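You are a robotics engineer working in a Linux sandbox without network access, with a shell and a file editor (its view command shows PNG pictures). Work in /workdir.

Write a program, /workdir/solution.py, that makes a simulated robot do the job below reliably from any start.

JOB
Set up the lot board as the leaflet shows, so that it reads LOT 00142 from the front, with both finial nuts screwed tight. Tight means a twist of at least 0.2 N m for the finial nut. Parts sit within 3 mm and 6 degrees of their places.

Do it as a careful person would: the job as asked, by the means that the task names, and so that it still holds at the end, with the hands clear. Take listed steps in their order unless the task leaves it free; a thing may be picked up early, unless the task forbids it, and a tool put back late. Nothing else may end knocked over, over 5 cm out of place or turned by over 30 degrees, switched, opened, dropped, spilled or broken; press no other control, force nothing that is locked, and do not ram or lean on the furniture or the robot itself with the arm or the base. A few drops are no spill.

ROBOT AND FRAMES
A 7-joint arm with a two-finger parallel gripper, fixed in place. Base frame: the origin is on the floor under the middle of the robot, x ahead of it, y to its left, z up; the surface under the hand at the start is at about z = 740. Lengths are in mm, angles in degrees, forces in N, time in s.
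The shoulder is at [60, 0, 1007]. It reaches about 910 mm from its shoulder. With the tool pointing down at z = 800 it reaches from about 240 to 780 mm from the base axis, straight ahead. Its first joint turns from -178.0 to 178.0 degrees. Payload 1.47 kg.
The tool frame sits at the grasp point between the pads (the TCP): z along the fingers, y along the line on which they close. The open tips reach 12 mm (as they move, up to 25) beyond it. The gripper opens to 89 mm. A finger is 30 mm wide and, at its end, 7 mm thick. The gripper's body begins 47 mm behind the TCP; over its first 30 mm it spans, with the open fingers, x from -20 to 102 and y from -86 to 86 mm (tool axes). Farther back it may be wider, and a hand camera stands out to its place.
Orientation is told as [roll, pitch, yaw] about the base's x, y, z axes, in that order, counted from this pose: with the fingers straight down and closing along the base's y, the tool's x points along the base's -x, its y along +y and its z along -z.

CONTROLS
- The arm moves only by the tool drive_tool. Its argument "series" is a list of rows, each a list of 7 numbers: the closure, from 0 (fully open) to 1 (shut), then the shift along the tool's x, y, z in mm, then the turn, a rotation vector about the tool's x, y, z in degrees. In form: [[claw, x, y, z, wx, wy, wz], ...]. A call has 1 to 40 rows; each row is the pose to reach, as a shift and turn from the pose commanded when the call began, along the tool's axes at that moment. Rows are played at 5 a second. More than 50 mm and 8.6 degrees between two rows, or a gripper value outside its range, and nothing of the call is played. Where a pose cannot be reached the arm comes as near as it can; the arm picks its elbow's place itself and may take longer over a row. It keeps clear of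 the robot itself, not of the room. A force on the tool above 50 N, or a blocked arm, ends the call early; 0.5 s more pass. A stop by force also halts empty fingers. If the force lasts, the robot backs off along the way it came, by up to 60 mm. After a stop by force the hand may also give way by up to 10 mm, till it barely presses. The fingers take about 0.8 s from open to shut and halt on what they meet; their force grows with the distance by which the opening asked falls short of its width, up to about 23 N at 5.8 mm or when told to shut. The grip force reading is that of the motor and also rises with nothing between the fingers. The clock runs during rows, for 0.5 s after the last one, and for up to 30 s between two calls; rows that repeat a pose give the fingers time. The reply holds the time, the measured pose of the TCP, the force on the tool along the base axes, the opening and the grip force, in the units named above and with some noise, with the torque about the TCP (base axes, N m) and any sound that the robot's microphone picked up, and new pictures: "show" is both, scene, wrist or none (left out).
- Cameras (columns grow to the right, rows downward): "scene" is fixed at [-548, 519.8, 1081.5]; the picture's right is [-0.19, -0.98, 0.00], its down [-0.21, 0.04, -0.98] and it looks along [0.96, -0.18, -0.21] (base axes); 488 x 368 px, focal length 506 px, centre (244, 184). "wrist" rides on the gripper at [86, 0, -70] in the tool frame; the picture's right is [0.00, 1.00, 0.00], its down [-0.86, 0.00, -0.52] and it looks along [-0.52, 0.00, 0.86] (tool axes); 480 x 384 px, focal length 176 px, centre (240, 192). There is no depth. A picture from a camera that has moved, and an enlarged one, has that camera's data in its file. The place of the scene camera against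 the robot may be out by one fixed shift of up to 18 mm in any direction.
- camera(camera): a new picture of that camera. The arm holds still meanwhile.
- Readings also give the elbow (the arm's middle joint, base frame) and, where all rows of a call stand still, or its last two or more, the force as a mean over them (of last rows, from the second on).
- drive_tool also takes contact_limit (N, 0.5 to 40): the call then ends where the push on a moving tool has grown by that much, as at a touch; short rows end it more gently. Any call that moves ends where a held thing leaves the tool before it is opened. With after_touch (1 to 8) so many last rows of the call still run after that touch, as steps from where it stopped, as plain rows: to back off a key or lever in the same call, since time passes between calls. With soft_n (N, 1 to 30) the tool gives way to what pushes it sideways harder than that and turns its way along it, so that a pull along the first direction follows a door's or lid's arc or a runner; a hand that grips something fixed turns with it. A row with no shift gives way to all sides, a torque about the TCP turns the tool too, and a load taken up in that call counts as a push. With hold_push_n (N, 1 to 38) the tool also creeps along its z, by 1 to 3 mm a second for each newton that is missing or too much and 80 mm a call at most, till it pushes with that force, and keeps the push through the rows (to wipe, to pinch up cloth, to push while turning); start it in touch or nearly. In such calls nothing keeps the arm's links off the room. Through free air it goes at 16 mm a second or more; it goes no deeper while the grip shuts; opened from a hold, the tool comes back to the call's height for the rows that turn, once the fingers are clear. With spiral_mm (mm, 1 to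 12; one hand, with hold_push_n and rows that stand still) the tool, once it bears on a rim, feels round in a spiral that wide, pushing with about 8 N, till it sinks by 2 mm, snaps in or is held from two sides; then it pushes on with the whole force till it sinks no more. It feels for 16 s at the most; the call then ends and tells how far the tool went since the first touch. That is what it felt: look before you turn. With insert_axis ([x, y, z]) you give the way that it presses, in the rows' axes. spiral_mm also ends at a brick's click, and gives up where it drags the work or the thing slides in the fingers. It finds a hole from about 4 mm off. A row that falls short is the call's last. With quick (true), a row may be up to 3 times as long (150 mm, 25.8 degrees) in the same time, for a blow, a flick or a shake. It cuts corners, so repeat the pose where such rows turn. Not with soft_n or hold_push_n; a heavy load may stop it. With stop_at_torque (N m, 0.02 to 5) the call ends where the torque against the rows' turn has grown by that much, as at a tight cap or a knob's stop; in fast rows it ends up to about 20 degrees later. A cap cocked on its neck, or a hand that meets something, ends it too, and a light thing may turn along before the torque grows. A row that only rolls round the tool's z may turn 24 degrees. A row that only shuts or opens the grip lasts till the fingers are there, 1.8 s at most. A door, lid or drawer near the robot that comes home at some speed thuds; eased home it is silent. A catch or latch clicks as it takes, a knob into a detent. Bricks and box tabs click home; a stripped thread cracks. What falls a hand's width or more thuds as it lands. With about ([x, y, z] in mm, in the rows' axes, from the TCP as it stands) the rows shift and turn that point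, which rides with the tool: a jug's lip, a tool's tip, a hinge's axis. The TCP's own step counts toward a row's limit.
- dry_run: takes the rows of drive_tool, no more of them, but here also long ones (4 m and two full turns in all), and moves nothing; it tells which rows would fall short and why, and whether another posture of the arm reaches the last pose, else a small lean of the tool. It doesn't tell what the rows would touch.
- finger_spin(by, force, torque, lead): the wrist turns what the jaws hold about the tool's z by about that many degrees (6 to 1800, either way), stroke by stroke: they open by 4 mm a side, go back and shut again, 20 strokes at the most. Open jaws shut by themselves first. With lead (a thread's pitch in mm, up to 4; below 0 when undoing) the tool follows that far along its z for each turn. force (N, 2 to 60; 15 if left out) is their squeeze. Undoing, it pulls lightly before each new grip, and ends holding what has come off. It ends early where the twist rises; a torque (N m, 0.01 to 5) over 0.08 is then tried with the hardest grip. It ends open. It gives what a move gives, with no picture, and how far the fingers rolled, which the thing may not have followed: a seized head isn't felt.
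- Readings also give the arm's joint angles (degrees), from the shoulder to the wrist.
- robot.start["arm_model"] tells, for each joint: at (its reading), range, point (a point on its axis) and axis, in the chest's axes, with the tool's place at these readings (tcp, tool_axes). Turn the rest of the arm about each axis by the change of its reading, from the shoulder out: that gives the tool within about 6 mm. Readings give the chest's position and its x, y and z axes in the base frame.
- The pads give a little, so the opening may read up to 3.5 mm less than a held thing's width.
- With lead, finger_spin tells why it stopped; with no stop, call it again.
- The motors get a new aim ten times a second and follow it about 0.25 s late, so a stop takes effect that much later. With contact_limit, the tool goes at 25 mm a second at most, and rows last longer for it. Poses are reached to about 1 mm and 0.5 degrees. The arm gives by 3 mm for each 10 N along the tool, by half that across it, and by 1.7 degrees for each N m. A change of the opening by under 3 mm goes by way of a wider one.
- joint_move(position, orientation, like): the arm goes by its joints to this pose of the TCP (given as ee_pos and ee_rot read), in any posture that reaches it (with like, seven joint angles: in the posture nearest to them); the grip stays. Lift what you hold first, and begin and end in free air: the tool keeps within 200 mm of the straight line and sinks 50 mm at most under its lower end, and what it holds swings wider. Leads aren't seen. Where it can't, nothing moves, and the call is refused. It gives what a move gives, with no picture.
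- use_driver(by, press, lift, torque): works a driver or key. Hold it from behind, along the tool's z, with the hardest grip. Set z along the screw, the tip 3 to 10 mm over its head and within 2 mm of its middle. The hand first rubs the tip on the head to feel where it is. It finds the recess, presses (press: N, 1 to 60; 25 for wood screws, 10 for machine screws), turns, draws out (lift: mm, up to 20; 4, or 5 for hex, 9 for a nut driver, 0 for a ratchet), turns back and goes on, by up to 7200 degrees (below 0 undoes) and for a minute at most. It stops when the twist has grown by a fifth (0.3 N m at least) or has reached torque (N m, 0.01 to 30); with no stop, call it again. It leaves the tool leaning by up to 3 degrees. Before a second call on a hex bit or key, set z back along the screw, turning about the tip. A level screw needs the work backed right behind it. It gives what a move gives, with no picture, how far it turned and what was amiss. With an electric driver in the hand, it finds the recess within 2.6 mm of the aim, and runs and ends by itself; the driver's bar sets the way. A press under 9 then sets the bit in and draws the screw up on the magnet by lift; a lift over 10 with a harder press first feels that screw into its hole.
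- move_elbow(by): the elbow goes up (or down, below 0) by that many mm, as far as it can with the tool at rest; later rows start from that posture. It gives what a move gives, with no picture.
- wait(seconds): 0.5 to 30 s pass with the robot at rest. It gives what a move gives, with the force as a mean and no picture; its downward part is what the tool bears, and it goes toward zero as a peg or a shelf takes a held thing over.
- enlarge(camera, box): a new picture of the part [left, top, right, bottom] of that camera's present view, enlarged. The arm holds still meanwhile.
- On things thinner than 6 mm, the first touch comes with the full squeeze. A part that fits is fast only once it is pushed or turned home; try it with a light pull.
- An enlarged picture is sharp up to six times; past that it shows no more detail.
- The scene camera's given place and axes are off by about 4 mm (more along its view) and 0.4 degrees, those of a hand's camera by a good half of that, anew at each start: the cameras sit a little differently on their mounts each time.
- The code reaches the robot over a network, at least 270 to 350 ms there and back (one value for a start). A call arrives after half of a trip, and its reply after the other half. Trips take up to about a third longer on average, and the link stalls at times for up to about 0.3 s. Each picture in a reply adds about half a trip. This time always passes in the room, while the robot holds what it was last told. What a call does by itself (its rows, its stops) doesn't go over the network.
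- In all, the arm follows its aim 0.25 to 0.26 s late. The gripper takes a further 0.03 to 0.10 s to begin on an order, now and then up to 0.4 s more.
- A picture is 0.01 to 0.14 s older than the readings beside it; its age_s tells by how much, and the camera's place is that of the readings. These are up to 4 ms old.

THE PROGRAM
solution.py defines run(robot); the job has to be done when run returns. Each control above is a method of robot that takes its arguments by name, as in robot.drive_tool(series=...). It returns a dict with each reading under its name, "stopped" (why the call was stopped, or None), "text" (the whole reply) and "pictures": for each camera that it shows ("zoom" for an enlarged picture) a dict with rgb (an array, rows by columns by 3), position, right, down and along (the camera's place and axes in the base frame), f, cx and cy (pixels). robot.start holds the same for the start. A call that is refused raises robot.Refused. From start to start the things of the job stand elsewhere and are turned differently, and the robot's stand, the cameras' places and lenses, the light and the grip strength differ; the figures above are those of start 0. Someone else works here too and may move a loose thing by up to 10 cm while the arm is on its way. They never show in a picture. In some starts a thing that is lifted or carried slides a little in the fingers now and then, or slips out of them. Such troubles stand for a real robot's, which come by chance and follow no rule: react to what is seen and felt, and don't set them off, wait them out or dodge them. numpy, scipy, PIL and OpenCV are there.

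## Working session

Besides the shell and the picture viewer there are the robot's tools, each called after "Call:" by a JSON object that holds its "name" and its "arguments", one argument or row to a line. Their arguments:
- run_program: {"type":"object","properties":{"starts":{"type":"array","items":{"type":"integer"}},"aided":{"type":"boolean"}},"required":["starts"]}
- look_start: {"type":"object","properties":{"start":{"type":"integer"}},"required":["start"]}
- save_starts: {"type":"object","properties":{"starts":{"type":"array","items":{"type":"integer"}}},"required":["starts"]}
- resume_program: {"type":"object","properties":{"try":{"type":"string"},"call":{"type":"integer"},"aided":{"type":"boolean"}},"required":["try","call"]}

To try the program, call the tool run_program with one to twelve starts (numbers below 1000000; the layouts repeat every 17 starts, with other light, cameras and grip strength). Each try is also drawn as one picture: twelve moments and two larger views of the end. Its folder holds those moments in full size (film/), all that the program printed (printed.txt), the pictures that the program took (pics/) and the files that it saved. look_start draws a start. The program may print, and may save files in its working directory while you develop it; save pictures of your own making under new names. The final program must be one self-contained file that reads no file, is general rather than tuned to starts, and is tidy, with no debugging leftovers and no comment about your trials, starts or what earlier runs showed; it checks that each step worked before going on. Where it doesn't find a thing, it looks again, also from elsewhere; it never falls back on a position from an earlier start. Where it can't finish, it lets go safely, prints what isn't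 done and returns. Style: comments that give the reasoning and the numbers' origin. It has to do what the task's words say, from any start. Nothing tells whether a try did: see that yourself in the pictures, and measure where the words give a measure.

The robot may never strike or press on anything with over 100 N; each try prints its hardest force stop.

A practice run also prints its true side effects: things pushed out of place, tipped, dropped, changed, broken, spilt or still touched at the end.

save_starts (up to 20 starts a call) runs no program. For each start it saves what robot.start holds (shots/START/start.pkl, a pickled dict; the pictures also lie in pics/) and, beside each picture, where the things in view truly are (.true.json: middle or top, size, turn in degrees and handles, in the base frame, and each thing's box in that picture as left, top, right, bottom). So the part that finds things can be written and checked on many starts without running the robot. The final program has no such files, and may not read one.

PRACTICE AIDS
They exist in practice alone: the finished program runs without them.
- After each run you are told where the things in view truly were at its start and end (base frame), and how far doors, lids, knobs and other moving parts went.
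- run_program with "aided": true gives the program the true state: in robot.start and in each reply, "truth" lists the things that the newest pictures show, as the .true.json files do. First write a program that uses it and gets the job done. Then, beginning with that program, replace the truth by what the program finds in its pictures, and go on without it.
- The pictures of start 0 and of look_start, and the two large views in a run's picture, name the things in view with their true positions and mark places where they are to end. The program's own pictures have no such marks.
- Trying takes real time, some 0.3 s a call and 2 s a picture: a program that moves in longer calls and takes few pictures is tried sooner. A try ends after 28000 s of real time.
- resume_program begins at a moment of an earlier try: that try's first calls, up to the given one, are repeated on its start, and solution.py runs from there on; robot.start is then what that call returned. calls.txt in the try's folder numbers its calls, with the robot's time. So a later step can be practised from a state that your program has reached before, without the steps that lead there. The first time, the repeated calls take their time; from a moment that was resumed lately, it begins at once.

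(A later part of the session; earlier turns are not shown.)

```bash
cd /workdir && cat dev/p1_see.py
```

```text
"""Sets up the lot board: tiles 0 0 1 4 2, the header bar, then both finial nuts.

Everything is found with the wrist camera: colour templates give a rough place, and
fitting a thing's edges gives the exact one. Lengths are in mm, angles in degrees.
A pose is a 4 x 4 matrix. A thing's own frame has its origin in the middle of its
foot, x along it (to the right as one reads it), z up, and its front towards -y.
"""
from contextlib import suppress

import cv2
import numpy as np
from scipy.optimize import least_squares
from scipy.spatial.transform import Rotation

# ---------------------------------------------------------------- the job's parts
NUMBER = "00142"
TABLE = 740.0                    # height of the table, as the task gives it

# Sizes measured on the parts.
TILE_W, TILE_T, TILE_H = 40.0, 6.0, 72.0
HOLDER_PITCH, HOLDER_FLOOR, HOLDER_TOP = 56.0, 6.0, 24.0
BASE_TOP, SLOT_PITCH, SLOT_FLOOR, SLOT_MOUTH = 13.0, 50.0, 24.0, 72.0
STUD_X, POST_TOP, STUD_TOP = 142.0, 98.0, 139.0
BAR_L, BAR_T, BAR_H = 312.0, 22.0, 28.0
NUT_D, NUT_H = 26.0, 34.0
SHEET_W, SHEET_H, SHEET_LEAN = 420.0, 297.0, 27.0   # the leaflet: A3, leaning back

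# The leaflet gives each digit a colour; 0 is white. These are the range of hue and the least
# strength in the plane of log(red/green) and log(green/blue), seen from the table's colour.
# The ranges allow for over-exposure, which clips the red; the woods are paler than 1 and 2.
TILE_HUES = {"1": (77, 110, 0.58), "2": (33, 75, 0.36), "4": (135, 172, 0.22),
             "7": (-150, -108, 0.3), "9": (-72, -20, 0.22)}

# The middle lines of the digits' strokes on a tile's front, as x and z. Digits sit 1.5 mm
# below the tile's middle, which tells even a 0's top from its foot.
STROKES = {"0": [(-7.5, 22), (-7.5, 47), (-4, 52), (4, 52), (7.5, 47), (7.5, 22), (4, 17), (-4, 17), (-7.5, 22)],
           "1": [(-7, 48), (1, 52), (1, 16)],
           "2": [(-7, 45), (-5, 51), (4, 52), (7, 44), (-6, 17), (8, 17)],
           "4": [(9, 27), (-8, 27), (3, 52), (4, 16)]}


# ---------------------------------------------------------------- geometry
def pose(xyz=(0, 0, 0), yaw=0.0, pitch=0.0, roll=0.0):
    T = np.eye(4)
    T[:3, :3] = Rotation.from_euler("xyz", [roll, pitch, yaw], degrees=True).as_matrix()
    T[:3, 3] = xyz
    return T


def shift(x=0.0, y=0.0, z=0.0):
    return pose((x, y, z))


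def nudge(six):
    """The pose made by three shifts and a rotation vector."""
    T = np.eye(4)
    T[:3, :3] = Rotation.from_rotvec(six[3:], degrees=True).as_matrix()
    T[:3, 3] = six[:3]
    return T


def six_of(T):
    return np.r_[T[:3, 3], Rotation.from_matrix(T[:3, :3]).as_rotvec(degrees=True)]


def inv(T):
    return np.linalg.inv(T)


def apply(T, points):
    return np.asarray(points, float) @ T[:3, :3].T + T[:3, 3]


def wrap(angle):
    return (angle + 180.0) % 360.0 - 180.0


def yaw_of(T):
    """Taken from the y axis, which stays level when a hand or a part leans."""
    return np.degrees(np.arctan2(-T[0, 1], T[1, 1]))


def gap(A, B):
    return np.linalg.norm(A[:3, 3] - B[:3, 3])


def lattice(xs, ys, zs):
    return np.stack(np.meshgrid(xs, ys, zs, indexing="ij"), -1).reshape(-1, 3).astype(float)


def box(x, y, z):
    """Low and high corner; a single number stands for the range from -n to n."""
    return np.array([(-v, v) if np.isscalar(v) else sorted(v) for v in (x, y, z)], float).T


def corners(low_high):
    return lattice(*low_high.T)


def hidden(points, boxes, eye):
    """Which points have one of the boxes between them and the eye."""
    ray = eye - points
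    ray[np.abs(ray) < 1e-6] = 1e-6
    out = np.zeros(len(points), bool)
    for low, high in boxes:
        a, b = (low + 0.05 - points) / ray, (high - 0.05 - points) / ray
        enter, leave = np.minimum(a, b).max(1), np.maximum(a, b).min(1)
        out |= (leave > enter) & (leave > 0) & (enter < 1)
    return out


class Shape:
    """Boxes, upright rods (x, y, radius, z0, z1), level rings and balls (x, y, z, radius).

    covers are boxes that only hide; hull is points that span the shape.
    """

    def __init__(self, boxes=(), rods=(), rings=(), balls=(), covers=(), hull=None, spacing=4.0):
        self.boxes, self.rods, self.rings, self.balls = [*boxes, *covers], rods, rings, balls
        self.hull = np.vstack([corners(b) for b in boxes] if hull is None else hull)
        self.points, self.tangents = [np.zeros((0, 3))], [np.zeros((0, 3))]
        for low, high in boxes:
            for axis in range(3):
                count = max(2, round((high[axis] - low[axis]) / spacing))
                along = low[axis] + (np.arange(count) + 0.5) / count * (high[axis] - low[axis])
                edge = lattice(*[along if k == axis else (low[k], high[k]) for k in range(3)])
                self.points.append(edge)
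                self.tangents.append(np.tile(np.eye(3)[axis], (len(edge), 1)))

    def outline(self, eye):
        """The points on edges that show from the eye, and each edge's direction."""
        points, tangents = list(self.points), list(self.tangents)
        turn = np.radians(np.arange(0, 360, 10))[:, None]
        ex, ey, ez = np.eye(3)
        circles = [(np.array([x, y, z]), r, ex, ey) for x, y, z, r in self.rings]
        for *centre, r in self.balls:
            view = eye - centre
            sine = r / np.linalg.norm(view)
            view = view * sine / r
            u = np.cross(view, ey) / np.linalg.norm(np.cross(view, ey))
            circles.append((centre + view * r * sine, r * np.sqrt(1 - sine ** 2), u, np.cross(view, u)))
        for centre, r, u, v in circles:
            points.append(centre + r * (np.cos(turn) * u + np.sin(turn) * v))
            tangents.append(np.cos(turn) * v - np.sin(turn) * u)
        for x, y, r, z0, z1 in self.rods:
            side = np.cross(eye - (x, y, 0), ez)
            for sign in (-1, 1):
                points.append(lattice([x], [y], np.linspace(z0, z1, 10))
                              + sign * r * side / max(np.linalg.norm(side), 1e-6))
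                tangents.append(np.tile(ez, (10, 1)))
        points, tangents = np.vstack(points), np.vstack(tangents)
        seen = ~hidden(points, self.boxes, eye)
        ray = (eye - points) / np.linalg.norm(eye - points, axis=1, keepdims=True)
        for *centre, r in self.balls:
            ahead = ((centre - points) * ray).sum(1)
            miss = np.linalg.norm(centre - points - ahead[:, None] * ray, axis=1)
            seen &= (ahead < 0) | (miss > r - 0.1)
        for x, y, r, z0, z1 in self.rods:
            probe = points + ray
            seen &= ((np.hypot(probe[:, 0] - x, probe[:, 1] - y) > r - 0.05)
                     | (probe[:, 2] > z1) | (probe[:, 2] < z0 - 2))
        return points[seen], tangents[seen]


def tile_box(x=0.0, z=0.0):
    return box((x - TILE_W / 2, x + TILE_W / 2), TILE_T / 2, (z, z + TILE_H))


def slot_x(slot):
    return (slot - 2) * SLOT_PITCH


def frame_shape(filled=(), bar=False):
    """The frame with tiles in some slots, and perhaps with the header bar on.

    The sizes are those at which its rounded edges show. Tiles and bar have play, so
    they only hide what is behind them.
    """
    boxes = [box(164.7, 47.7, (0, 13.6)), box(154.8, 18.2, (13.6, 25.7)), box(131, (3.5, 8.5), (25.7, 67))]
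    for x in (-STUD_X, STUD_X):
        boxes.append(box((x - 10.7, x + 10.7), 10.4, (25.7, 97)))
    for x in slot_x(np.arange(6) - 0.5):        # the brass strips flare forward at the top
        boxes.append(box((x - 8.1, x + 8.1), (-7, -3.3), (25.7, 65)))
        boxes.append(box((x - 8.1, x + 8.1), (-8.9, -5.2), (69, 70)))
    covers = [tile_box(slot_x(slot), SLOT_FLOOR) for slot in filled]
    if bar:
        covers.append(box(BAR_L / 2 + 1, BAR_T / 2 + 1, (POST_TOP - 1, POST_TOP + BAR_H)))
    return Shape(boxes, covers=covers)


def holder_length(places):
    return places * HOLDER_PITCH + 8


def holder_shape(places, tile_xs=()):
    half = holder_length(places) / 2
    boxes = [box(half, 25, (0, HOLDER_FLOOR))]
    boxes += [box(half, (side * 3.5, side * 16), (HOLDER_FLOOR, HOLDER_TOP)) for side in (-1, 1)]
    return Shape(boxes + [tile_box(x, HOLDER_FLOOR) for x in tile_xs])


TILE = Shape([tile_box()], spacing=1.5)
BAR = Shape([box(BAR_L / 2, BAR_T / 2, (0, BAR_H))],
            rings=[(x, 0, BAR_H, 5) for x in (-STUD_X, STUD_X)])
NUT = Shape(rods=[(0, 0, 12.8, 2, 14)], rings=[(0, 0, 1.4, 12.5), (0, 0, 16.2, 12.5)],
            balls=[(0, 0, 23.3, 11.3)],
            hull=[apply(pose(yaw=yaw), [(12, 0, 0), (12.8, 0, 15.5), (11, 0, 26), (8, 0, 31.3), (3, 0, 34.2)])
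                  for yaw in range(0, 360, 30)])


def tip_reach(opening):
    """How far the fingertips lie beyond the TCP: 24.5 mm when near shut, 12 when open."""
    return np.interp(opening, [30, 50, 70, 89], [24.5, 23, 19, 12])


def hand_boxes(opening):
    """Fingers, knuckles and palm in the tool frame, as far as the camera sees them."""
    tip, half = tip_reach(opening), opening / 2
    boxes = [box(40, 75, (-120, -47))]
    for side in (-1, 1):
        boxes.append(box(17, (side * (half - 0.5), side * (half + 11)), (-50, tip + 1.5)))
        boxes.append(box(22, (side * (half + 1), side * (half + 24)), (-50, tip - 28)))
        boxes.append(box(22, (side * 12, side * (half + 55)), (-60, tip - 52)))
    return boxes


# ---------------------------------------------------------------- pictures
def ramp(value, zero, one):
    return np.clip((value - zero) / (one - zero), 0, 1)


# How much a colour (brightness, red over green, green over blue, each as a logarithm
# and less the table's) looks like a material. Each ramp lies between the values
# measured on that material and on the one most like it.
MATERIALS = {
    "table": lambda l, a, b: ramp(np.hypot(a, b), 0.09, 0.05),
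    "dark wood": lambda l, a, b: (ramp(a, 0.05, 0.11) * ramp(b, 0.2, 0.13) * ramp(b, -0.2, -0.13)),
    "light wood": lambda l, a, b: (ramp(a, 0.07, 0.12) * ramp(b, 0.11, 0.18) * ramp(b, 0.45, 0.35)),
    "brass": lambda l, a, b: ramp(b, 0.28, 0.42) * ramp(a, -0.1, 0.0) * ramp(a, 0.38, 0.28),
    "paper": lambda l, a, b: (ramp(b, -0.02, -0.06) * ramp(l, -0.45, -0.25)
                              * ramp(np.hypot(a, b), 0.3, 0.22) * ramp(a, 0.06, 0.02)),
}


def tile_colour(digit):
    if digit == "0":
        return MATERIALS["paper"]
    low, high, least = TILE_HUES[digit]

    def likeness(l, a, b):
        hue = np.degrees(np.arctan2(b, a))
        return ramp(np.minimum(hue - low, high - hue), -2, 2) * ramp(np.hypot(a, b) - least, -0.04, 0.04)
    return likeness


MATERIALS.update({digit: tile_colour(digit) for digit in ["0", *TILE_HUES]})


class Optics:
    """What is learnt about this camera: its error on the mount and the table's tint in it."""

    def __init__(self):
        self.mount = np.zeros(6)
        self.tint = None


class View:
    """One wrist picture, with the hand's pose and opening at that time."""

    def __init__(self, picture, tool, opening, optics):
        self.tool, self.optics = tool, optics
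        self.f, self.centre = picture["f"], np.array([picture["cx"], picture["cy"]])
        self.given = np.eye(4)
        self.given[:3] = np.column_stack([picture[k] for k in ("right", "down", "along", "position")])
        logs = np.log(cv2.GaussianBlur(picture["rgb"].astype(np.float32), (0, 0), 0.7) + 8)
        self.colour = np.dstack([logs.mean(2), logs[..., 0] - logs[..., 1], logs[..., 1] - logs[..., 2]])
        self.size = np.array(self.colour.shape[1::-1])
        self.screens = [(tool, hand_boxes(opening))]        # poses and boxes that block the view

    def camera(self, mount=None):
        return self.given @ nudge(self.optics.mount if mount is None else mount)

    def eye(self):
        return self.camera()[:3, 3]

    def project(self, points, mount=None):
        """Pixels and depths."""
        local = apply(inv(self.camera(mount)), points)
        return self.centre + self.f * local[:, :2] / np.maximum(local[:, 2:], 1.0), local[:, 2]

    def shows(self, points, margin=2):
        """Which points lie in the picture and not behind the hand."""
        pixels, depth = self.project(points)
        seen = (depth > 20) & (pixels > margin).all(1) & (pixels < self.size - margin).all(1)
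        for T, boxes in self.screens:
            seen[seen] = ~hidden(apply(inv(T), points[seen]), boxes, apply(inv(T), self.eye()))
        return seen

    def sample(self, pixels):
        """Colours at a 2-D array of pixel positions (a pixel's middle is at .5)."""
        pixels = (pixels - 0.5).astype(np.float32)
        return cv2.remap(self.colour, pixels[..., 0], pixels[..., 1], cv2.INTER_LINEAR,
                         borderMode=cv2.BORDER_REPLICATE)

    def colours(self, points):
        """Colours at these points less the table's, whose brightness varies by picture."""
        thin = self.colour[::4, ::4].reshape(-1, 3)
        table = np.linalg.norm(thin[:, 1:] - self.optics.tint[1:], axis=1) < 0.04
        level = np.median(thin[table, 0]) if table.mean() > 0.03 else self.optics.tint[0]
        pixels = self.project(points)[0]
        padded = np.resize(pixels, (len(pixels) // 1000 + 1, 1000, 2))   # remap wants a sheet
        return self.sample(padded).reshape(-1, 3)[:len(pixels)] - [level, *self.optics.tint[1:]]


def table_tint(colours):
    """The commonest tan among these colours; floor, walls and paper are all greyer."""
    tan = colours[(colours[:, 2] > 0.08) & (colours[:, 2] < 0.45) & (colours[:, 0] > 4.2)]
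    if len(tan) < 20:
        return np.median(colours, 0)
    tint = np.percentile(tan, [50, 70], axis=0)[[0, 0, 1], [0, 1, 2]]
    for _ in range(6):
        distance = np.linalg.norm(tan[:, 1:] - tint[1:], axis=1)
        tint = np.median(tan[distance <= max(0.035, distance.min())], 0)
    return tint


def likeness(views, points, *materials):
    """For each material how much each point looks like it, over the views; NaN if unseen."""
    total, count = np.zeros((len(materials), len(points))), np.zeros(len(points))
    for view in views:
        seen = view.shows(points)
        if seen.any():
            colours = view.colours(points[seen]).T
            total[:, seen] += [MATERIALS[name](*colours) for name in materials]
            count += seen
    return total / np.where(count > 0, count, np.nan)


def share(views, points, material):
    """The share of the points seen that look like the material; 0 if few are seen."""
    values = likeness(views, points, material)[0]
    return np.nanmean(values) if np.isfinite(values).mean() > 0.25 else 0.0


# ---------------------------------------------------------------- exact places: edges
def find_edges(view, shape, T, reach):
    """For each outline point in view, the nearest clear edge within reach (mm) across it."""
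    points, tangents = shape.outline(apply(inv(T), view.eye()))
    world = apply(T, points)
    pixels, depth = view.project(world)
    along = view.project(apply(T, points + tangents))[0] - pixels
    length = np.linalg.norm(along, axis=1)
< truncated lines 353-467 >
...len(self.cells), bool)

    def maps(self, height, *materials):
        values = np.nan_to_num(likeness(self.views, self.cells + [0, 0, height], *materials))
        values[:, self.taken] = 0
        return values.reshape(len(materials), len(self.axis), -1).astype(np.float32)

    def take(self, T, x, y):
        """Leaves a rectangle that is already explained out of later searches."""
        low, high = box(x, y, 1e3)
        local = apply(inv(T), self.cells)
        self.taken |= ((local > low) & (local < high)).all(1)

    def match(self, terms, size, yaws, count=3):
        """The best few places as (score, pose).

        A term is (map, region, weight): the map's mean over the region, which is a
        test of a thing's own x and y.
        """
        ticks = np.arange(-np.ceil(size / CELL), np.ceil(size / CELL) + 1) * CELL
        cells = lattice(ticks, ticks, [0])
        best = np.full(terms[0][0].shape, -np.inf)
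        best_yaw = np.zeros_like(best)
        for yaw in yaws:
            x, y, _ = apply(pose(yaw=-yaw), cells).T
            score = 0
            for values, region, weight in terms:
                kernel = region(x, y).reshape(len(ticks), -1).astype(np.float32)
                score = score + weight * cv2.filter2D(values, -1, kernel / kernel.sum(),
                                                      borderType=cv2.BORDER_CONSTANT)
            best_yaw[score > best] = yaw
            best = np.maximum(best, score)
        best, found = best.ravel(), []
        for _ in range(count):
            k = best.argmax()
            found.append((best[k], pose(self.cells[k], best_yaw.flat[k])))
            best[np.linalg.norm(self.cells - self.cells[k], axis=1) < max(25, size / 5)] = -np.inf
        return found

    def match_slab(self, values, length, width, count=3):
        """An oblong of one material with none of it at its sides or ends.

        The bands start 9 mm out, as side faces show there when seen at a slant.
        """
        a, b = length / 2, width / 2
        terms = [(values, lambda x, y: (abs(x) < a) & (abs(y) < b), 1.0),
                 (values, lambda x, y: (abs(x) < a) & (abs(abs(y) - b - 15) < 6), -0.7),
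                 (values, lambda x, y: (abs(abs(x) - a - 12) < 9) & (abs(y) < b), -0.3)]
        return self.match(terms, np.hypot(a + 22, b + 22), np.arange(0, 180, 2.5), count)


ROUGH = (9, 6, 4, 3, 2)     # edge reaches from a template's place, which is good to some 8 mm
ABOUT_TURN = pose(yaw=180)
END_OVER_END = pose((0, 0, TILE_H), pitch=180)


def best_fit(views, shape, candidates, least_score, free=ON_TABLE):
    """Of the template matches, the one whose edges fit best; None if none does."""
    fits = [(*fit(views, shape, T, free, ROUGH), score) for score, T in candidates
            if score > least_score]
    fits = [(support + score, T) for T, support, score in fits if support > 0.3]
    return max(fits, key=lambda pair: pair[0])[1] if fits else None


def find_frame(plan, shape):
    """The frame's pose. Its front is the side that has the brass strips."""
    T = best_fit(plan.views, shape, plan.match_slab(plan.maps(10, "dark wood")[0], 330, 96), 0.45)
    if T is None:
        return None
    return max((fit(plan.views, shape, T @ turn, reaches=(3, 2))[0] for turn in (np.eye(4), ABOUT_TURN)),
               key=lambda T: front_brass(plan.views, T))


def front_brass(views, T):
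    tops = lattice(np.add.outer(slot_x(np.arange(6) - 0.5), [-4, 0, 4]).ravel(), [-7], [SLOT_MOUTH])
    return share(views, apply(T, tops), "brass")


def find_leaflet(plan):
    """The pose of the sheet's lower edge, where paper meets table over 420 mm."""
    paper, table = plan.maps(0, "paper", "table")
    half = SHEET_W / 2
    terms = [(paper, lambda x, y: (abs(x) < half) & (abs(y - 9) < 9), 1.0),
             (paper, lambda x, y: (abs(x) < half) & (abs(y + 9) < 9), -1.0),
             (paper, lambda x, y: (abs(abs(x) - half - 20) < 15) & (abs(y - 9) < 9), -0.5),
             (plan.maps(0, "dark wood")[0], lambda x, y: (abs(x) < half) & (abs(y - 80) < 40), 1.0)]
    score, T = plan.match(terms, half + 40, np.arange(0, 360, 3), 1)[0]
    return T if score > 0.45 else None


def find_table_edge(plan):
    """The pose of the table's near edge, the longest straight one, with y pointing onto the table."""
    table = likeness(plan.views, plan.cells, "table")[0].reshape(len(plan.axis), -1)
    slope = np.nan_to_num(np.stack(np.gradient(table), -1)).reshape(-1, 2)
    edge = np.linalg.norm(slope, axis=1) > 0.1

    def straightness(yaw):
        inward = pose(yaw=yaw)[:2, 1]
        votes, at = np.histogram(plan.cells[edge, :2] @ inward, np.arange(0, 450, 2 * CELL),
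                                 weights=slope[edge] @ inward)
        return votes.max(), yaw, at[votes.argmax()]

    _, yaw, near = max(straightness(yaw) for yaw in np.arange(0, 360, 0.5))
    return pose(yaw=yaw) @ shift(0, near, TABLE)


def find_walls(plan, edge, things):
    """Poses of the walls at the table's ends, with y pointing into the wall.

    An end is the first line across the table, beyond the things on it, at which the colour
    changes; a wall is grey beyond it.
    """
    walls = []
    for side in (-1, 1):
        last = max(side * apply(inv(edge), things)[:, 0])
        strip = apply(edge, lattice(side * (last + np.arange(0, 400, 2)), np.arange(20, 400, 5), [0]))
        colours = np.full((len(strip), 3), np.nan)
        for view in sorted(plan.views, key=lambda view: view.shows(strip).sum()):
            colours[view.shows(strip)] = view.colours(strip)[view.shows(strip)]
        colours = colours.reshape(200, -1, 3)
        steps = colours[4:] - colours[:-4]
        rows = np.flatnonzero(np.isfinite(steps[..., 0]).sum(1) > 12)
        change = np.linalg.norm(np.nanmedian(steps[rows], 1), axis=1)
        for row in rows[change > 0.1][:1]:      # bare table gives 0.04 at most, an end 0.18 or more
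            if np.hypot(*np.nanmedian(colours[row + 4:row + 30], (0, 1))[1:]) < 0.16:
                walls.append(edge @ pose((side * (last + 2 * row + 8), 0, 0), -90 * side))
    return walls


def find_bar(plan):
    """The header bar's pose, which end is which not yet known."""
    wood = plan.maps(BAR_H / 2, "dark wood")[0]
    return best_fit(plan.views, BAR, plan.match_slab(wood, BAR_L, BAR_T), 0.4)


def find_nuts(plan):
    """Brass dots with table around them, which the frame's and the leaflet's brass lacks."""
    brass, table = plan.maps(NUT_H / 2, "brass", "table")
    terms = [(brass, lambda x, y: np.hypot(x, y) < 11, 1.0),
             (table, lambda x, y: abs(np.hypot(x, y) - 27) < 5, 0.6),
             (brass, lambda x, y: abs(np.hypot(x, y) - 27) < 5, -1.0)]
    return [T for score, T in plan.match(terms, 33, [0], 2) if score > 1.15]      # full marks: 1.6


def read_tiles(views, T, places):
    """The tiles that stand in a holder, as (digit, x), told by the colour of their tops."""
    half = holder_length(places) / 2
    xs = np.arange(-half - 10, half + 11)
    digits = ["0", *TILE_HUES]
    tops = apply(T, lattice(xs, [0], [HOLDER_FLOOR + TILE_H - 1.5]))
    values = likeness(views, tops, *digits)
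    values[1:] = np.fmax(values[1:], likeness(views, tops - [0, 0, 10], *TILE_HUES))    # faces don't glare
    inside, beside = np.ones(41), np.r_[np.ones(6), np.zeros(41), np.ones(6)]
    seen = np.maximum(np.convolve(np.isfinite(values[0]), inside, "same"), 25)   # part may be hidden
    scores = np.array([np.convolve(row, inside, "same") / seen - np.convolve(row, beside, "same") / 60
                       for row in np.nan_to_num(values)]) * (np.abs(xs) < half - 20)
    tiles = []
    while scores.max() > 0.45:
        row, k = np.unravel_index(scores.argmax(), scores.shape)
        tiles.append((digits[row], xs[k]))
        scores[:, np.abs(xs - xs[k]) < TILE_W] = 0
    return sorted(tiles, key=lambda tile: tile[1])


def fit_holder(views, T, places, tile_xs=None):
    """A holder's pose, support and tiles. Its many parallel edges call for several starts."""
    if tile_xs is None:
        tile_xs = (np.arange(places) - (places - 1) / 2) * HOLDER_PITCH
    starts = [T @ pose((0, y, 0), yaw) for y in (-7, 0, 7) for yaw in (-2, 2)]
    T, support = max((fit(views, holder_shape(places, tile_xs), start, reaches=(6, 4, 2))
                      for start in starts), key=lambda result: result[1])
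    return T, support, read_tiles(views, T, places)


def find_holders(plan, count=2):
    """The holders as (pose, places, tiles); the set has one for three tiles and one for four."""
    holders = []
    for _ in range(count):
        wood = plan.maps(HOLDER_TOP / 2, "light wood", *TILE_HUES)
        wood = np.minimum(wood[0] + 0.5 * wood[1:].sum(0), 1)       # tiles hide part of the wood
        # The short template also fits inside the long holder, so length earns a bonus.
        score, T, places = max(((*plan.match_slab(wood, holder_length(places), 44, 1)[0], places)
                                for places in (3, 4)), key=lambda c: c[0] + 0.04 * c[2])
        if score > 0.35:
            T, _, tiles = fit_holder(plan.views, T, places)
            plan.take(T, holder_length(places) / 2 + 10, 35)
            holders.append((T, places, tiles))
    return holders


def face_brightness(view, T, xs, y, zs):
    """Brightness over the face of a thing that the view sees, and whether that is its front."""
    front = apply(inv(T), view.eye())[1] < 0
    points = apply(T, lattice(xs, [-y if front else y], zs))
    return view.colours(points)[view.shows(points), 0], front


def tile_facing(view, T):
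    """The tile's pose, turned if need be so that its digit is on the front; None if unclear."""
    light, front = face_brightness(view, T, np.arange(-15, 16), TILE_T / 2, np.arange(26, 60))
    if len(light) < 500:
        return None
    ink = np.mean(light < np.percentile(light, 80) - 0.5)       # a digit inks a sixth or so
    note('ink', round(ink, 3), front)
    if 0.02 < ink < 0.05:
        return None
    return T if (ink >= 0.05) == front else T @ ABOUT_TURN


def bar_facing(view, T):
    """The bar's pose, turned so that the pale LOT plate is on its front; None if unclear."""
    zs = np.arange(8, 21)
    middle, front = face_brightness(view, T, np.arange(-32, 33), BAR_T / 2, zs)
    flanks, _ = face_brightness(view, T, np.r_[-75:-50, 50:75], BAR_T / 2, zs)
    if len(middle) < 400 or len(flanks) < 200:
        return None
    paler = np.percentile(middle, 70) - np.percentile(flanks, 70)
    note('paler', round(paler, 3), front)
    if 0.2 < paler < 0.35:
        return None
    return T if (paler >= 0.35) == front else T @ ABOUT_TURN


def stroke_ink(view, T, digit):
    """How much darker than the rest of the tile's front the digit's strokes are."""
    line = np.array([(x, -TILE_T / 2, z) for x, z in STROKES[digit]])
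    line = apply(T, np.linspace(line[:-1], line[1:], 10).reshape(-1, 3))
    face = apply(T, lattice(np.arange(-15, 16), [-TILE_T / 2], np.arange(14, 58)))
    return np.percentile(view.colours(face)[:, 0], 70) - view.colours(line)[:, 0].mean()


# ---------------------------------------------------------------- parts that lie anyhow
COMPASS = np.array([pose(yaw=yaw)[:2, 0] for yaw in range(0, 360, 20)]).T
# Points 1 mm apart in what the pads can bear on.
CORES = {TILE: lattice(np.arange(-19.5, 20), np.arange(-2.5, 3), np.arange(0.5, TILE_H)),
         NUT: lattice(np.arange(-12.5, 13), np.arange(-1.5, 2), np.arange(1.5, 16))}


def find_patches(view, material, middle, half, step):
    """The patches of a material as they show against the table, each as points, largest first."""
    ticks = np.arange(-half, half, step)
    cells = lattice(middle[0] + ticks, middle[1] + ticks, [TABLE])
    mask = np.uint8(likeness([view], cells, material)[0] > 0.5).reshape(len(ticks), -1)
    count, labels = cv2.connectedComponents(cv2.morphologyEx(mask, cv2.MORPH_OPEN, np.ones((3, 3))))
    return sorted((cells[labels.ravel() == k] for k in range(1, count)), key=len, reverse=True)


def silhouette_poses(views, shape, material, near):
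    """Poses that explain a part's silhouettes, each taken as its extent in 18 directions."""
    patches = [(view.eye(), find_patches(view, material, near, 100, 1)) for view in views]
    extents = [(eye, (found[0][:, :2] @ COMPASS).max(0) + 0.5) for eye, found in patches if found]
    if len(extents) < 2:
        return []
    centre = (shape.hull.min(0) + shape.hull.max(0)) / 2

    def placed(step, start):
        return start @ nudge(step) @ shift(*-centre)

    def misses(step, start):
        points = apply(placed(step, start), shape.hull)
        cast = [eye + (points - eye) * (eye[2] - TABLE) / (eye[2] - points[:, 2:]) for eye, _ in extents]
        return np.r_[np.ravel([(c[:, :2] @ COMPASS).max(0) - e for c, (_, e) in zip(cast, extents)]),
                     5 * min(0, points[:, 2].min() - TABLE), 0.01 * step]

    starts = [pose(near + [0, 0, 15], yaw, 0, roll) for yaw in range(0, 360, 45) for roll in (15, 60, 90)]
    solved = sorted(((least_squares(misses, np.zeros(6), args=(start,), loss="soft_l1", max_nfev=25), start)
                     for start in starts), key=lambda pair: pair[0].cost)
    return [placed(result.x, start) for result, start in solved[:5]]


def fit_loose(views, shape, material, near):
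    """The pose of a part near a point on the table, whichever way up it is; None if it isn't there."""
    fits = [fit(views, shape, T, LOOSE, (3, 2, 1)) for T in silhouette_poses(views, shape, material, near)]
    # One that stands on or beside something may show little but its top.
    plan = Plan(views, near, 120)
    top, length, width = (TILE_H - 1, TILE_W, TILE_T) if shape is TILE else (NUT_H - 11, 20, 20)
    for height in (0, HOLDER_FLOOR, BASE_TOP, SLOT_FLOOR):
        _, T = plan.match_slab(plan.maps(height + top, material)[0], length, width, 1)[0]
        T = fit_near(views, shape, shift(z=height) @ T, ON_TABLE, (4, 2), (-3, 3), (-2, 2))[0]
        fits.append(fit(views, shape, T, LOOSE, (2, 1)))
    for T, support in sorted(fits, key=lambda result: -result[1]):
        body = apply(T, CORES[shape])
        colour = share(views, body[np.argsort(body[:, 2])[-500:]], material)       # shade tints its sides
        note('  loose', apply(T, shape.hull.mean(0)), T[2, :3], support, colour)
        if support > 0.55 and colour > 0.4:     # other things give a support of 0.3 at most
            return T
    return None


def rested(T, shape):
    """The pose set square, and on the table, where it is that within what pictures can tell."""
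    axis = np.argmax(np.abs(T[2, :3]))
    up = T[:3, axis] * np.sign(T[2, axis])
    if up[2] < np.cos(np.radians(5)):
        return T
    about = shift(*apply(T, shape.hull).mean(0))
    T = about @ nudge(np.r_[0, 0, 0, np.degrees(np.cross(up, (0, 0, 1)))]) @ inv(about) @ T
    height = apply(T, shape.hull)[:, 2].min() - TABLE
    return shift(z=-height) @ T if height < 3 else T
```

```bash
cd /workdir && sed -n 345,470p dev/p1_see.py
```

```text
# ---------------------------------------------------------------- exact places: edges
def find_edges(view, shape, T, reach):
    """For each outline point in view, the nearest clear edge within reach (mm) across it."""
    points, tangents = shape.outline(apply(inv(T), view.eye()))
    world = apply(T, points)
    pixels, depth = view.project(world)
    along = view.project(apply(T, points + tangents))[0] - pixels
    length = np.linalg.norm(along, axis=1)
    keep = view.shows(world, margin=4) & (length * depth / view.f > 0.25)    # not seen end on
    if not keep.any():
        return None
    points, pixels, scale = points[keep], pixels[keep], depth[keep] / view.f
    along = along[keep] / length[keep, None]
    across = along[:, ::-1] * [-1, 1]
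    radius = np.clip(reach / scale, 2, 40)[:, None]
    steps = np.arange(-np.ceil(radius.max()) - 1.5, np.ceil(radius.max()) + 1.6, 0.5)
    line = pixels[:, None] + across[:, None] * steps[:, None]
    profile = np.mean([view.sample(line + k * along[:, None]) for k in (-1.5, 0, 1.5)], 0)
    # Shadows change only the brightness, so a change of colour counts for more.
    slope = np.linalg.norm((profile[:, 2:] - profile[:, :-2]) * [1, 2, 2], axis=2)
    before, here, after = slope[:, :-2], slope[:, 1:-1], slope[:, 2:]
    steps = steps[2:-2]
    peak = (here >= before) & (here > after) & (here > 0.035) & (np.abs(steps) <= radius)
    score = peak * np.minimum(here, 0.25) * np.exp(-(steps / radius) ** 2)
    pick = np.arange(len(score)), score.argmax(1)
    bend = np.minimum(before[pick] - 2 * here[pick] + after[pick], -1e-6)
    offset = steps[pick[1]] + 0.25 * (before[pick] - after[pick]) / bend
    return dict(view=view, points=points, found=score[pick] > 0, across=across, scale=scale,
                target=pixels + across * offset[:, None])


ON_TABLE, UPRIGHT, SLIDING, LOOSE = (0, 1, 5), (0, 1), (2,), range(6)      # free parts of a nudge


def fit(views, shape, T, free=ON_TABLE, reaches=(5, 3, 2, 1), calibrate=False):
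    """Moves the pose until the shape's edges lie on the pictures' edges.

    Returns the pose and its support: the share of the outline that has an edge right on
    it. As a long thing fits its own long edges anywhere, each free shift gets its own share
    and their geometric mean counts. With calibrate, the camera's error on its mount is solved for as well.
    """
    optics, free = views[0].optics, list(free)
    for reach in reaches:
        matches = [m for m in (find_edges(view, shape, T, reach) for view in views) if m]
        if sum(m["found"].sum() for m in matches) < 8:
            return T, 0.0
        found = np.concatenate([m["found"] for m in matches])

        def unpack(x):
            step = np.zeros(6)
            step[free] = x[:len(free)]
            return T @ nudge(step), optics.mount + (x[len(free):] if calibrate else 0)

        def misses(moved, mount=None):
            return np.concatenate([((m["view"].project(apply(moved, m["points"]), mount)[0] - m["target"])
                                    * m["across"]).sum(1) * m["scale"] for m in matches])

        def costs(x):
            # Weak pulls keep what the pictures don't fix; the mount is good to
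            # some 3 mm and 0.3 degrees.
            moved, mount = unpack(x)
            return np.r_[misses(moved, mount)[found], 0.05 * x, mount * [0.1, 0.1, 0.1, 1, 1, 1] * calibrate]

        T, optics.mount = unpack(least_squares(costs, np.zeros(len(free) + 6 * calibrate), loss="cauchy",
                                               f_scale=reach / 4, max_nfev=15).x)
    left = misses(T)
    close = found & (np.abs(left) < np.maximum(0.6, 0.8 * np.concatenate([m["scale"] for m in matches])))
    weights = [(misses(T @ shift(*np.eye(3)[k])) - left) ** 2 + 1e-9 for k in free if k < 3]
    shares = [np.average(close, weights=w) for w in weights]
    return T, np.prod(shares) ** (1 / len(shares))


def fit_near(views, shape, T, free, reaches, xs=(0,), ys=(0,), zs=(0,)):
    """The best fit from several starts, since parallel edges can catch a single one."""
    return max((fit(views, shape, T @ shift(*start), free, reaches) for start in lattice(xs, ys, zs)),
               key=lambda result: result[1])


def hole_centre(view, T):
    """The point, within 5 mm of T, round which the colours change in rings; None if there is none.

    A chamfered hole shows several rims, 4 to 6 mm from its middle, and a fit of one circle
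    would catch different ones on different sides.
    """
    ticks = np.arange(-12, 12.05, 0.1)
    points = apply(T, lattice(ticks, ticks, [0]))
    patch = view.colours(points).reshape(len(ticks), -1, 3).astype(np.float32)
    radius = np.hypot(*np.meshgrid(ticks, ticks))
    rings = [np.float32(abs(radius - r) < 0.15) for r in np.arange(3.8, 6.2, 0.3)]
    means = [cv2.filter2D(patch, -1, ring / ring.sum()) for ring in rings]
    contrast = np.sqrt((np.diff(means, axis=0) ** 2).sum((0, 3))) * (radius < 5)
    return points[contrast.argmax()] if contrast.max() > 0.3 else None      # holes 0.5 up, wood 0.1


def stud_centre(view, T):
    """The middle of the brightest brass near T; None if that isn't a stud's top.

    The flat top has 27 square mm; where no light glances off it, the whole stud's 50 look alike.
    """
    disc = lattice(*[np.arange(-7, 7.1, 0.2)] * 2, [0])
    disc = disc[np.hypot(*disc.T[:2]) < 7]
    for _ in range(5):
        light, _, yellow = view.colours(apply(T, disc)).T
        brass = np.maximum(ramp(yellow, 0.18, 0.3), ramp(light - np.median(light), 0.5, 0.65))   # glare bleaches it
        if (brass > 0.5).sum() < 100:
            return None
        weights = brass * ramp(light - np.percentile(light[brass > 0.5], 80), -0.3, -0.15)
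        T = T @ shift(*weights @ disc / weights.sum())
    return T[:3, 3] if 18 < weights.sum() * 0.2 ** 2 < 60 else None


# ---------------------------------------------------------------- rough places: colour
CELL = 3.0      # mm; a quarter of the narrowest band that a template tests


class Plan:
    """A square of the table as seen from above."""

    def __init__(self, views, middle, half):
        self.views = views
        self.axis = np.arange(-half, half + 1, CELL)
        self.cells = lattice(middle[0] + self.axis, middle[1] + self.axis, [TABLE])
        self.taken = np.zeros(len(self.cells), bool)

    def maps(self, height, *materials):
        values = np.nan_to_num(likeness(self.views, self.cells + [0, 0, height], *materials))
```

```bash
cd /workdir && cat dev/p2_arm.py dev/p4_debug.py
```

```text
# ---------------------------------------------------------------- the arm
SHOULDER = np.array([60.0, 0.0])
FINGERS_DOWN = np.diag([-1.0, 1.0, -1.0, 1.0])
CAMERA_ON_HAND = np.array([86.0, 0.0, -70.0])
FULL_OPENING = 88.5


class Trouble(Exception):
    """A step has failed in a way that another try may mend."""


class GiveUp(Exception):
    """The job can't be finished."""


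def hand(xyz, yaw, lean=0.0):
    """A tool pose with the fingers down; lean swings their tips towards the camera's side."""
    return pose(xyz, yaw) @ FINGERS_DOWN @ pose(pitch=lean)


def raised(T, by):
    return shift(z=by) @ T


def at_height(T, z):
    return raised(T, z - T[2, 3])


def polar(T):
    x, y = T[:2, 3] - SHOULDER
    return np.hypot(x, y), np.degrees(np.arctan2(y, x))


def from_polar(radius, bearing, z):
    return np.r_[SHOULDER + radius * pose(yaw=bearing)[:2, 0], z]


def wrist_roll(T):
    """Roughly the last joint's angle at a pose, with the elbow up. It ends at 175 degrees."""
    return wrap(polar(T)[1] - yaw_of(T) - 180)


def stretch(T):
    """The wrist joint's distance from the shoulder, 649 mm at full stretch (from arm_model).

    That joint lies 247 mm behind the TCP and 76 mm off the tool's axis, on the shoulder's side.
    """
    top = apply(T, (0, 0, -247)) - (*SHOULDER, 1007)
    along = top @ T[:3, 2]
    return np.hypot(along, np.sqrt(top @ top - along ** 2) - 76)


def within_reach(T):
    """The pose with its fingers swung outwards as far as is needed to reach it."""
    about = pose(T[:3, 3], polar(T)[1])
    for _ in range(60):
        if stretch(T) < 630:
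            break
        T = about @ pose(pitch=-0.5) @ inv(about) @ T
    return T


def hand_hull(opening):
    """Points on the hand in the tool frame: fingers, palm, camera, the box opposite it, wrist."""
    tip, half = tip_reach(opening), opening / 2
    both = np.array([-1, 1])
    return np.vstack([
        lattice([-15, 0, 15], np.outer(both, [half, half + 7]).ravel(), [tip, tip - 15]),
        lattice([-17, 0, 17], both * (half + 18), [tip - 30, tip - 50]),
        lattice([-20, 0, 20], np.linspace(-1, 1, 11) * (55 + 0.7 * half), [-47, -77]),
        lattice(np.linspace(20, 102, 8), np.linspace(-24, 24, 5), [-47, -75, -100]),
        lattice([-62, -45], [-18, 0, 18], [-80, -120]),
        *[apply(pose(yaw=yaw), lattice([48], [0], [-90, -125, -160, -220, -285])) for yaw in range(0, 360, 30)]])


class Arm:
    """Moves to poses in the base frame, always reckoned from the measured pose."""

    def __init__(self, robot):
        self.robot, self.optics = robot, Optics()
        self.claw = 0.0
        self.load = None        # the Part in the fingers
        self.held_at = 0.0      # the opening at which it was gripped
        self.read(robot.start)

    def read(self, reply):
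        self.reply = reply
        roll, pitch, yaw = reply["ee_rot"]
        self.T = pose(reply["ee_pos"], yaw, pitch, roll) @ FINGERS_DOWN
        self.opening = reply["gripper_width"]
        return reply

    def ask(self, control, **arguments):
        try:
            return self.read(control(**arguments))
        except self.robot.Refused as why:
            raise Trouble(f"the arm refused a move: {why}")

    def drive(self, poses, **options):
        """Plays the poses as rows; tells whether the call was stopped early."""
        rows = [[float(self.claw), *map(float, six_of(inv(self.T) @ T))] for T in poses]
        reply = self.ask(self.robot.drive_tool, series=rows, **options)
        note('STOP', reply["stopped"], tell(self.T), self.opening, reply['time_s']) if reply["stopped"] and 'as much as was asked' not in reply["stopped"] else None
        # The pads give 3.5 mm at most, and a nut's ball is 4 mm thinner than its drum.
        if self.load and self.opening < max(2, self.held_at - 8):
            note('DROP', reply['time_s'], tell(self.T))
            part, self.load = self.load, None
            part.T, part.lost = self.T @ part.in_hand, True
            raise Trouble(f"the {part.name} slipped out of the fingers")
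        return bool(reply["stopped"])

    def follow(self, poses, **options):
        """Plays a path of any length; tells whether it was stopped early."""
        poses = [within_reach(T) for T in poses]
        while poses:
            # A call takes 40 rows, and a rotation vector less than half a turn.
            count = 1
            while (count < min(len(poses), 40)
                   and np.linalg.norm(six_of(inv(self.T) @ poses[count])[3:]) < 160):
                count += 1
            if self.drive(poses[:count], **options):
                return True
            if gap(self.T, poses[count - 1]) > 15:
                note('SHORT', self.reply['text'], tell(poses[count - 1]), stretch(poses[count - 1]))
                raise Trouble("the arm fell short of a pose")
            poses = poses[count:]
        return False

    def line(self, goal, step=30.0, **options):
        """A straight move in steps of so many mm; tells whether it was stopped early."""
        move = six_of(inv(self.T) @ goal)
        count = int(max(np.linalg.norm(move[:3]) / step, np.linalg.norm(move[3:]) / 6)) + 1
        return self.follow([self.T @ nudge(move * (k + 1) / count) for k in range(count)], **options)

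    def free_line(self, goal, step=30.0):
        if self.line(goal, step):
            raise Trouble(f"a move was stopped: {self.reply['stopped']}")

    def ease(self, goal):
        """Slowly up to a touch, giving way sideways, so that chamfers can lead a part in."""
        self.line(goal, 2, contact_limit=8, soft_n=2)

    def settle(self, goal, point=(0, 0, 0), within=0.5):
        """Corrects the joints' play until a point in the tool frame is where it should be."""
        for _ in range(4):
            if (np.linalg.norm((apply(self.T, point) - apply(goal, point))[..., :2], axis=-1).max() < within
                    and gap(self.T, goal) < 1.5):
                break
            self.free_line(goal)

    def swing_path(self, goal, inset=0.0):
        """An arc round the shoulder, eased at both ends, that keeps the wrist within its range.

        inset draws the middle of the arc towards the shoulder.
        """
        def parts(T):
            return np.array([*polar(T), T[2, 3], wrist_roll(T)])

        def tilt(T):
            return six_of(inv(hand(T[:3, 3], yaw_of(T))) @ T)

        start, end = parts(self.T), parts(goal)
        joint = self.reply["joint angles"][6]
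        start[3] = joint + wrap(start[3] - joint)
        change, tilting = end - start, tilt(goal) - tilt(self.T)
        length = np.linalg.norm([abs(change[0]) + 3 * inset, change[2],
                                 np.radians(change[1]) * max(start[0], end[0])])
        turn = np.linalg.norm([change[1] - change[3], *tilting[3:]])
        count = int(1.57 * max(length / 42, turn / 7)) + 1        # easing peaks at pi/2 of the mean
        poses = []
        for t in (1 - np.cos(np.pi * np.arange(1, count + 1) / count)) / 2:
            radius, bearing, z, roll = start + t * change
            poses.append(hand(from_polar(radius - inset * np.sin(np.pi * t), bearing, z),
                              bearing - roll - 180) @ nudge(tilt(self.T) + t * tilting))
        return poses

    def open_to(self, opening):
        claw = np.clip(1 - opening / FULL_OPENING, 0, 1)
        if claw != self.claw:
            self.claw = claw
            self.drive([self.T] * 4)

    def pixels(self, T, points):
        """Where points would fall in the whole wrist picture from a tool pose, and their depth."""
        local = apply(inv(T @ self.mounting), points)
        depth = np.maximum(local[:, 2:], 30)
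        return self.lens[1:] + self.lens[0] * local[:, :2] / depth, depth

    def would_show(self, T, points):
        """The share of the points that the camera would see from a tool pose."""
        inside = (np.abs(self.pixels(T, points)[0] / self.lens[1:] - 1) < 0.92).all(1)
        return np.mean(inside & ~hidden(apply(inv(T), points), hand_boxes(self.opening), CAMERA_ON_HAND))

    def look(self, points=None, margin=15.0):
        """A wrist picture, enlarged to the given points plus a margin in mm."""
        if points is None:
            return self.picture((100, 0, 380, 224))         # all that lies above the fingertips
        pixels, depth = self.pixels(self.T, points)
        pad = self.lens[0] * margin / depth
        size = 2 * self.lens[1:]
        low, high = np.clip((pixels - pad).min(0), 0, size), np.clip((pixels + pad).max(0), 0, size)
        half = size / 2 * np.clip(((high - low) / size).max(), 1 / 6, 1)    # sharp up to six times
        middle = np.clip((low + high) / 2, half, size - half)
        return self.picture((*(middle - half), *(middle + half)))

    def picture(self, area):
        reply = self.robot.enlarge(camera="wrist", box=[int(round(v)) for v in area])
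        picture = reply["pictures"]["zoom"]
        view = View(picture, self.T, self.opening, self.optics)
        note_view(self, reply)
        if self.load:
            view.screens.append((self.T @ self.load.in_hand, [self.load.bounds]))
        return view

    def learn_camera(self):
        picture = self.robot.start["pictures"]["wrist"]
        self.mounting = inv(self.T) @ View(picture, self.T, self.opening, self.optics).given
        self.lens = np.array([picture["f"], picture["cx"], picture["cy"]])



import re, pickle
DUMP = []

LOG = []


def note(*a):
    LOG.append(' '.join(str(np.round(np.asarray(x, float), 2).tolist() if isinstance(x, (np.ndarray, float, np.floating)) else x) for x in a))


def tell(T):
    return np.r_[T[:3, 3], yaw_of(T)]



def true_off(arm, T, part):
    if not arm.truth:
        return None
    h = {TILE: 36, BAR: 14, NUT: 17}[part.shape]
    t = min((t for t in arm.truth if part.name.split()[0] in t['name'] and 'holder' not in t['name']), key=lambda t: np.linalg.norm(apply(inv(T), t['centre']) - [0, 0, h]), default=None)
    return None if t is None else np.r_[apply(inv(T), t['centre']) - [0, 0, h], wrap(t['yaw'] - yaw_of(T))]


def note_view(self, reply):
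    self.truth = reply.get('truth')
    DUMP.append(dict(tool=self.T, opening=self.opening, mount=self.optics.mount.copy(), tint=self.optics.tint, truth=self.truth, in_hand=self.load.in_hand if self.load else None, load=self.load.name if self.load else None))


def logged(f):
    def g(robot):
        try:
            f(robot)
        finally:
            pickle.dump(DUMP, open('dump.pkl', 'wb'))
            open('log.txt', 'w').write('\n'.join(LOG))
    return g


run = logged(run)
```

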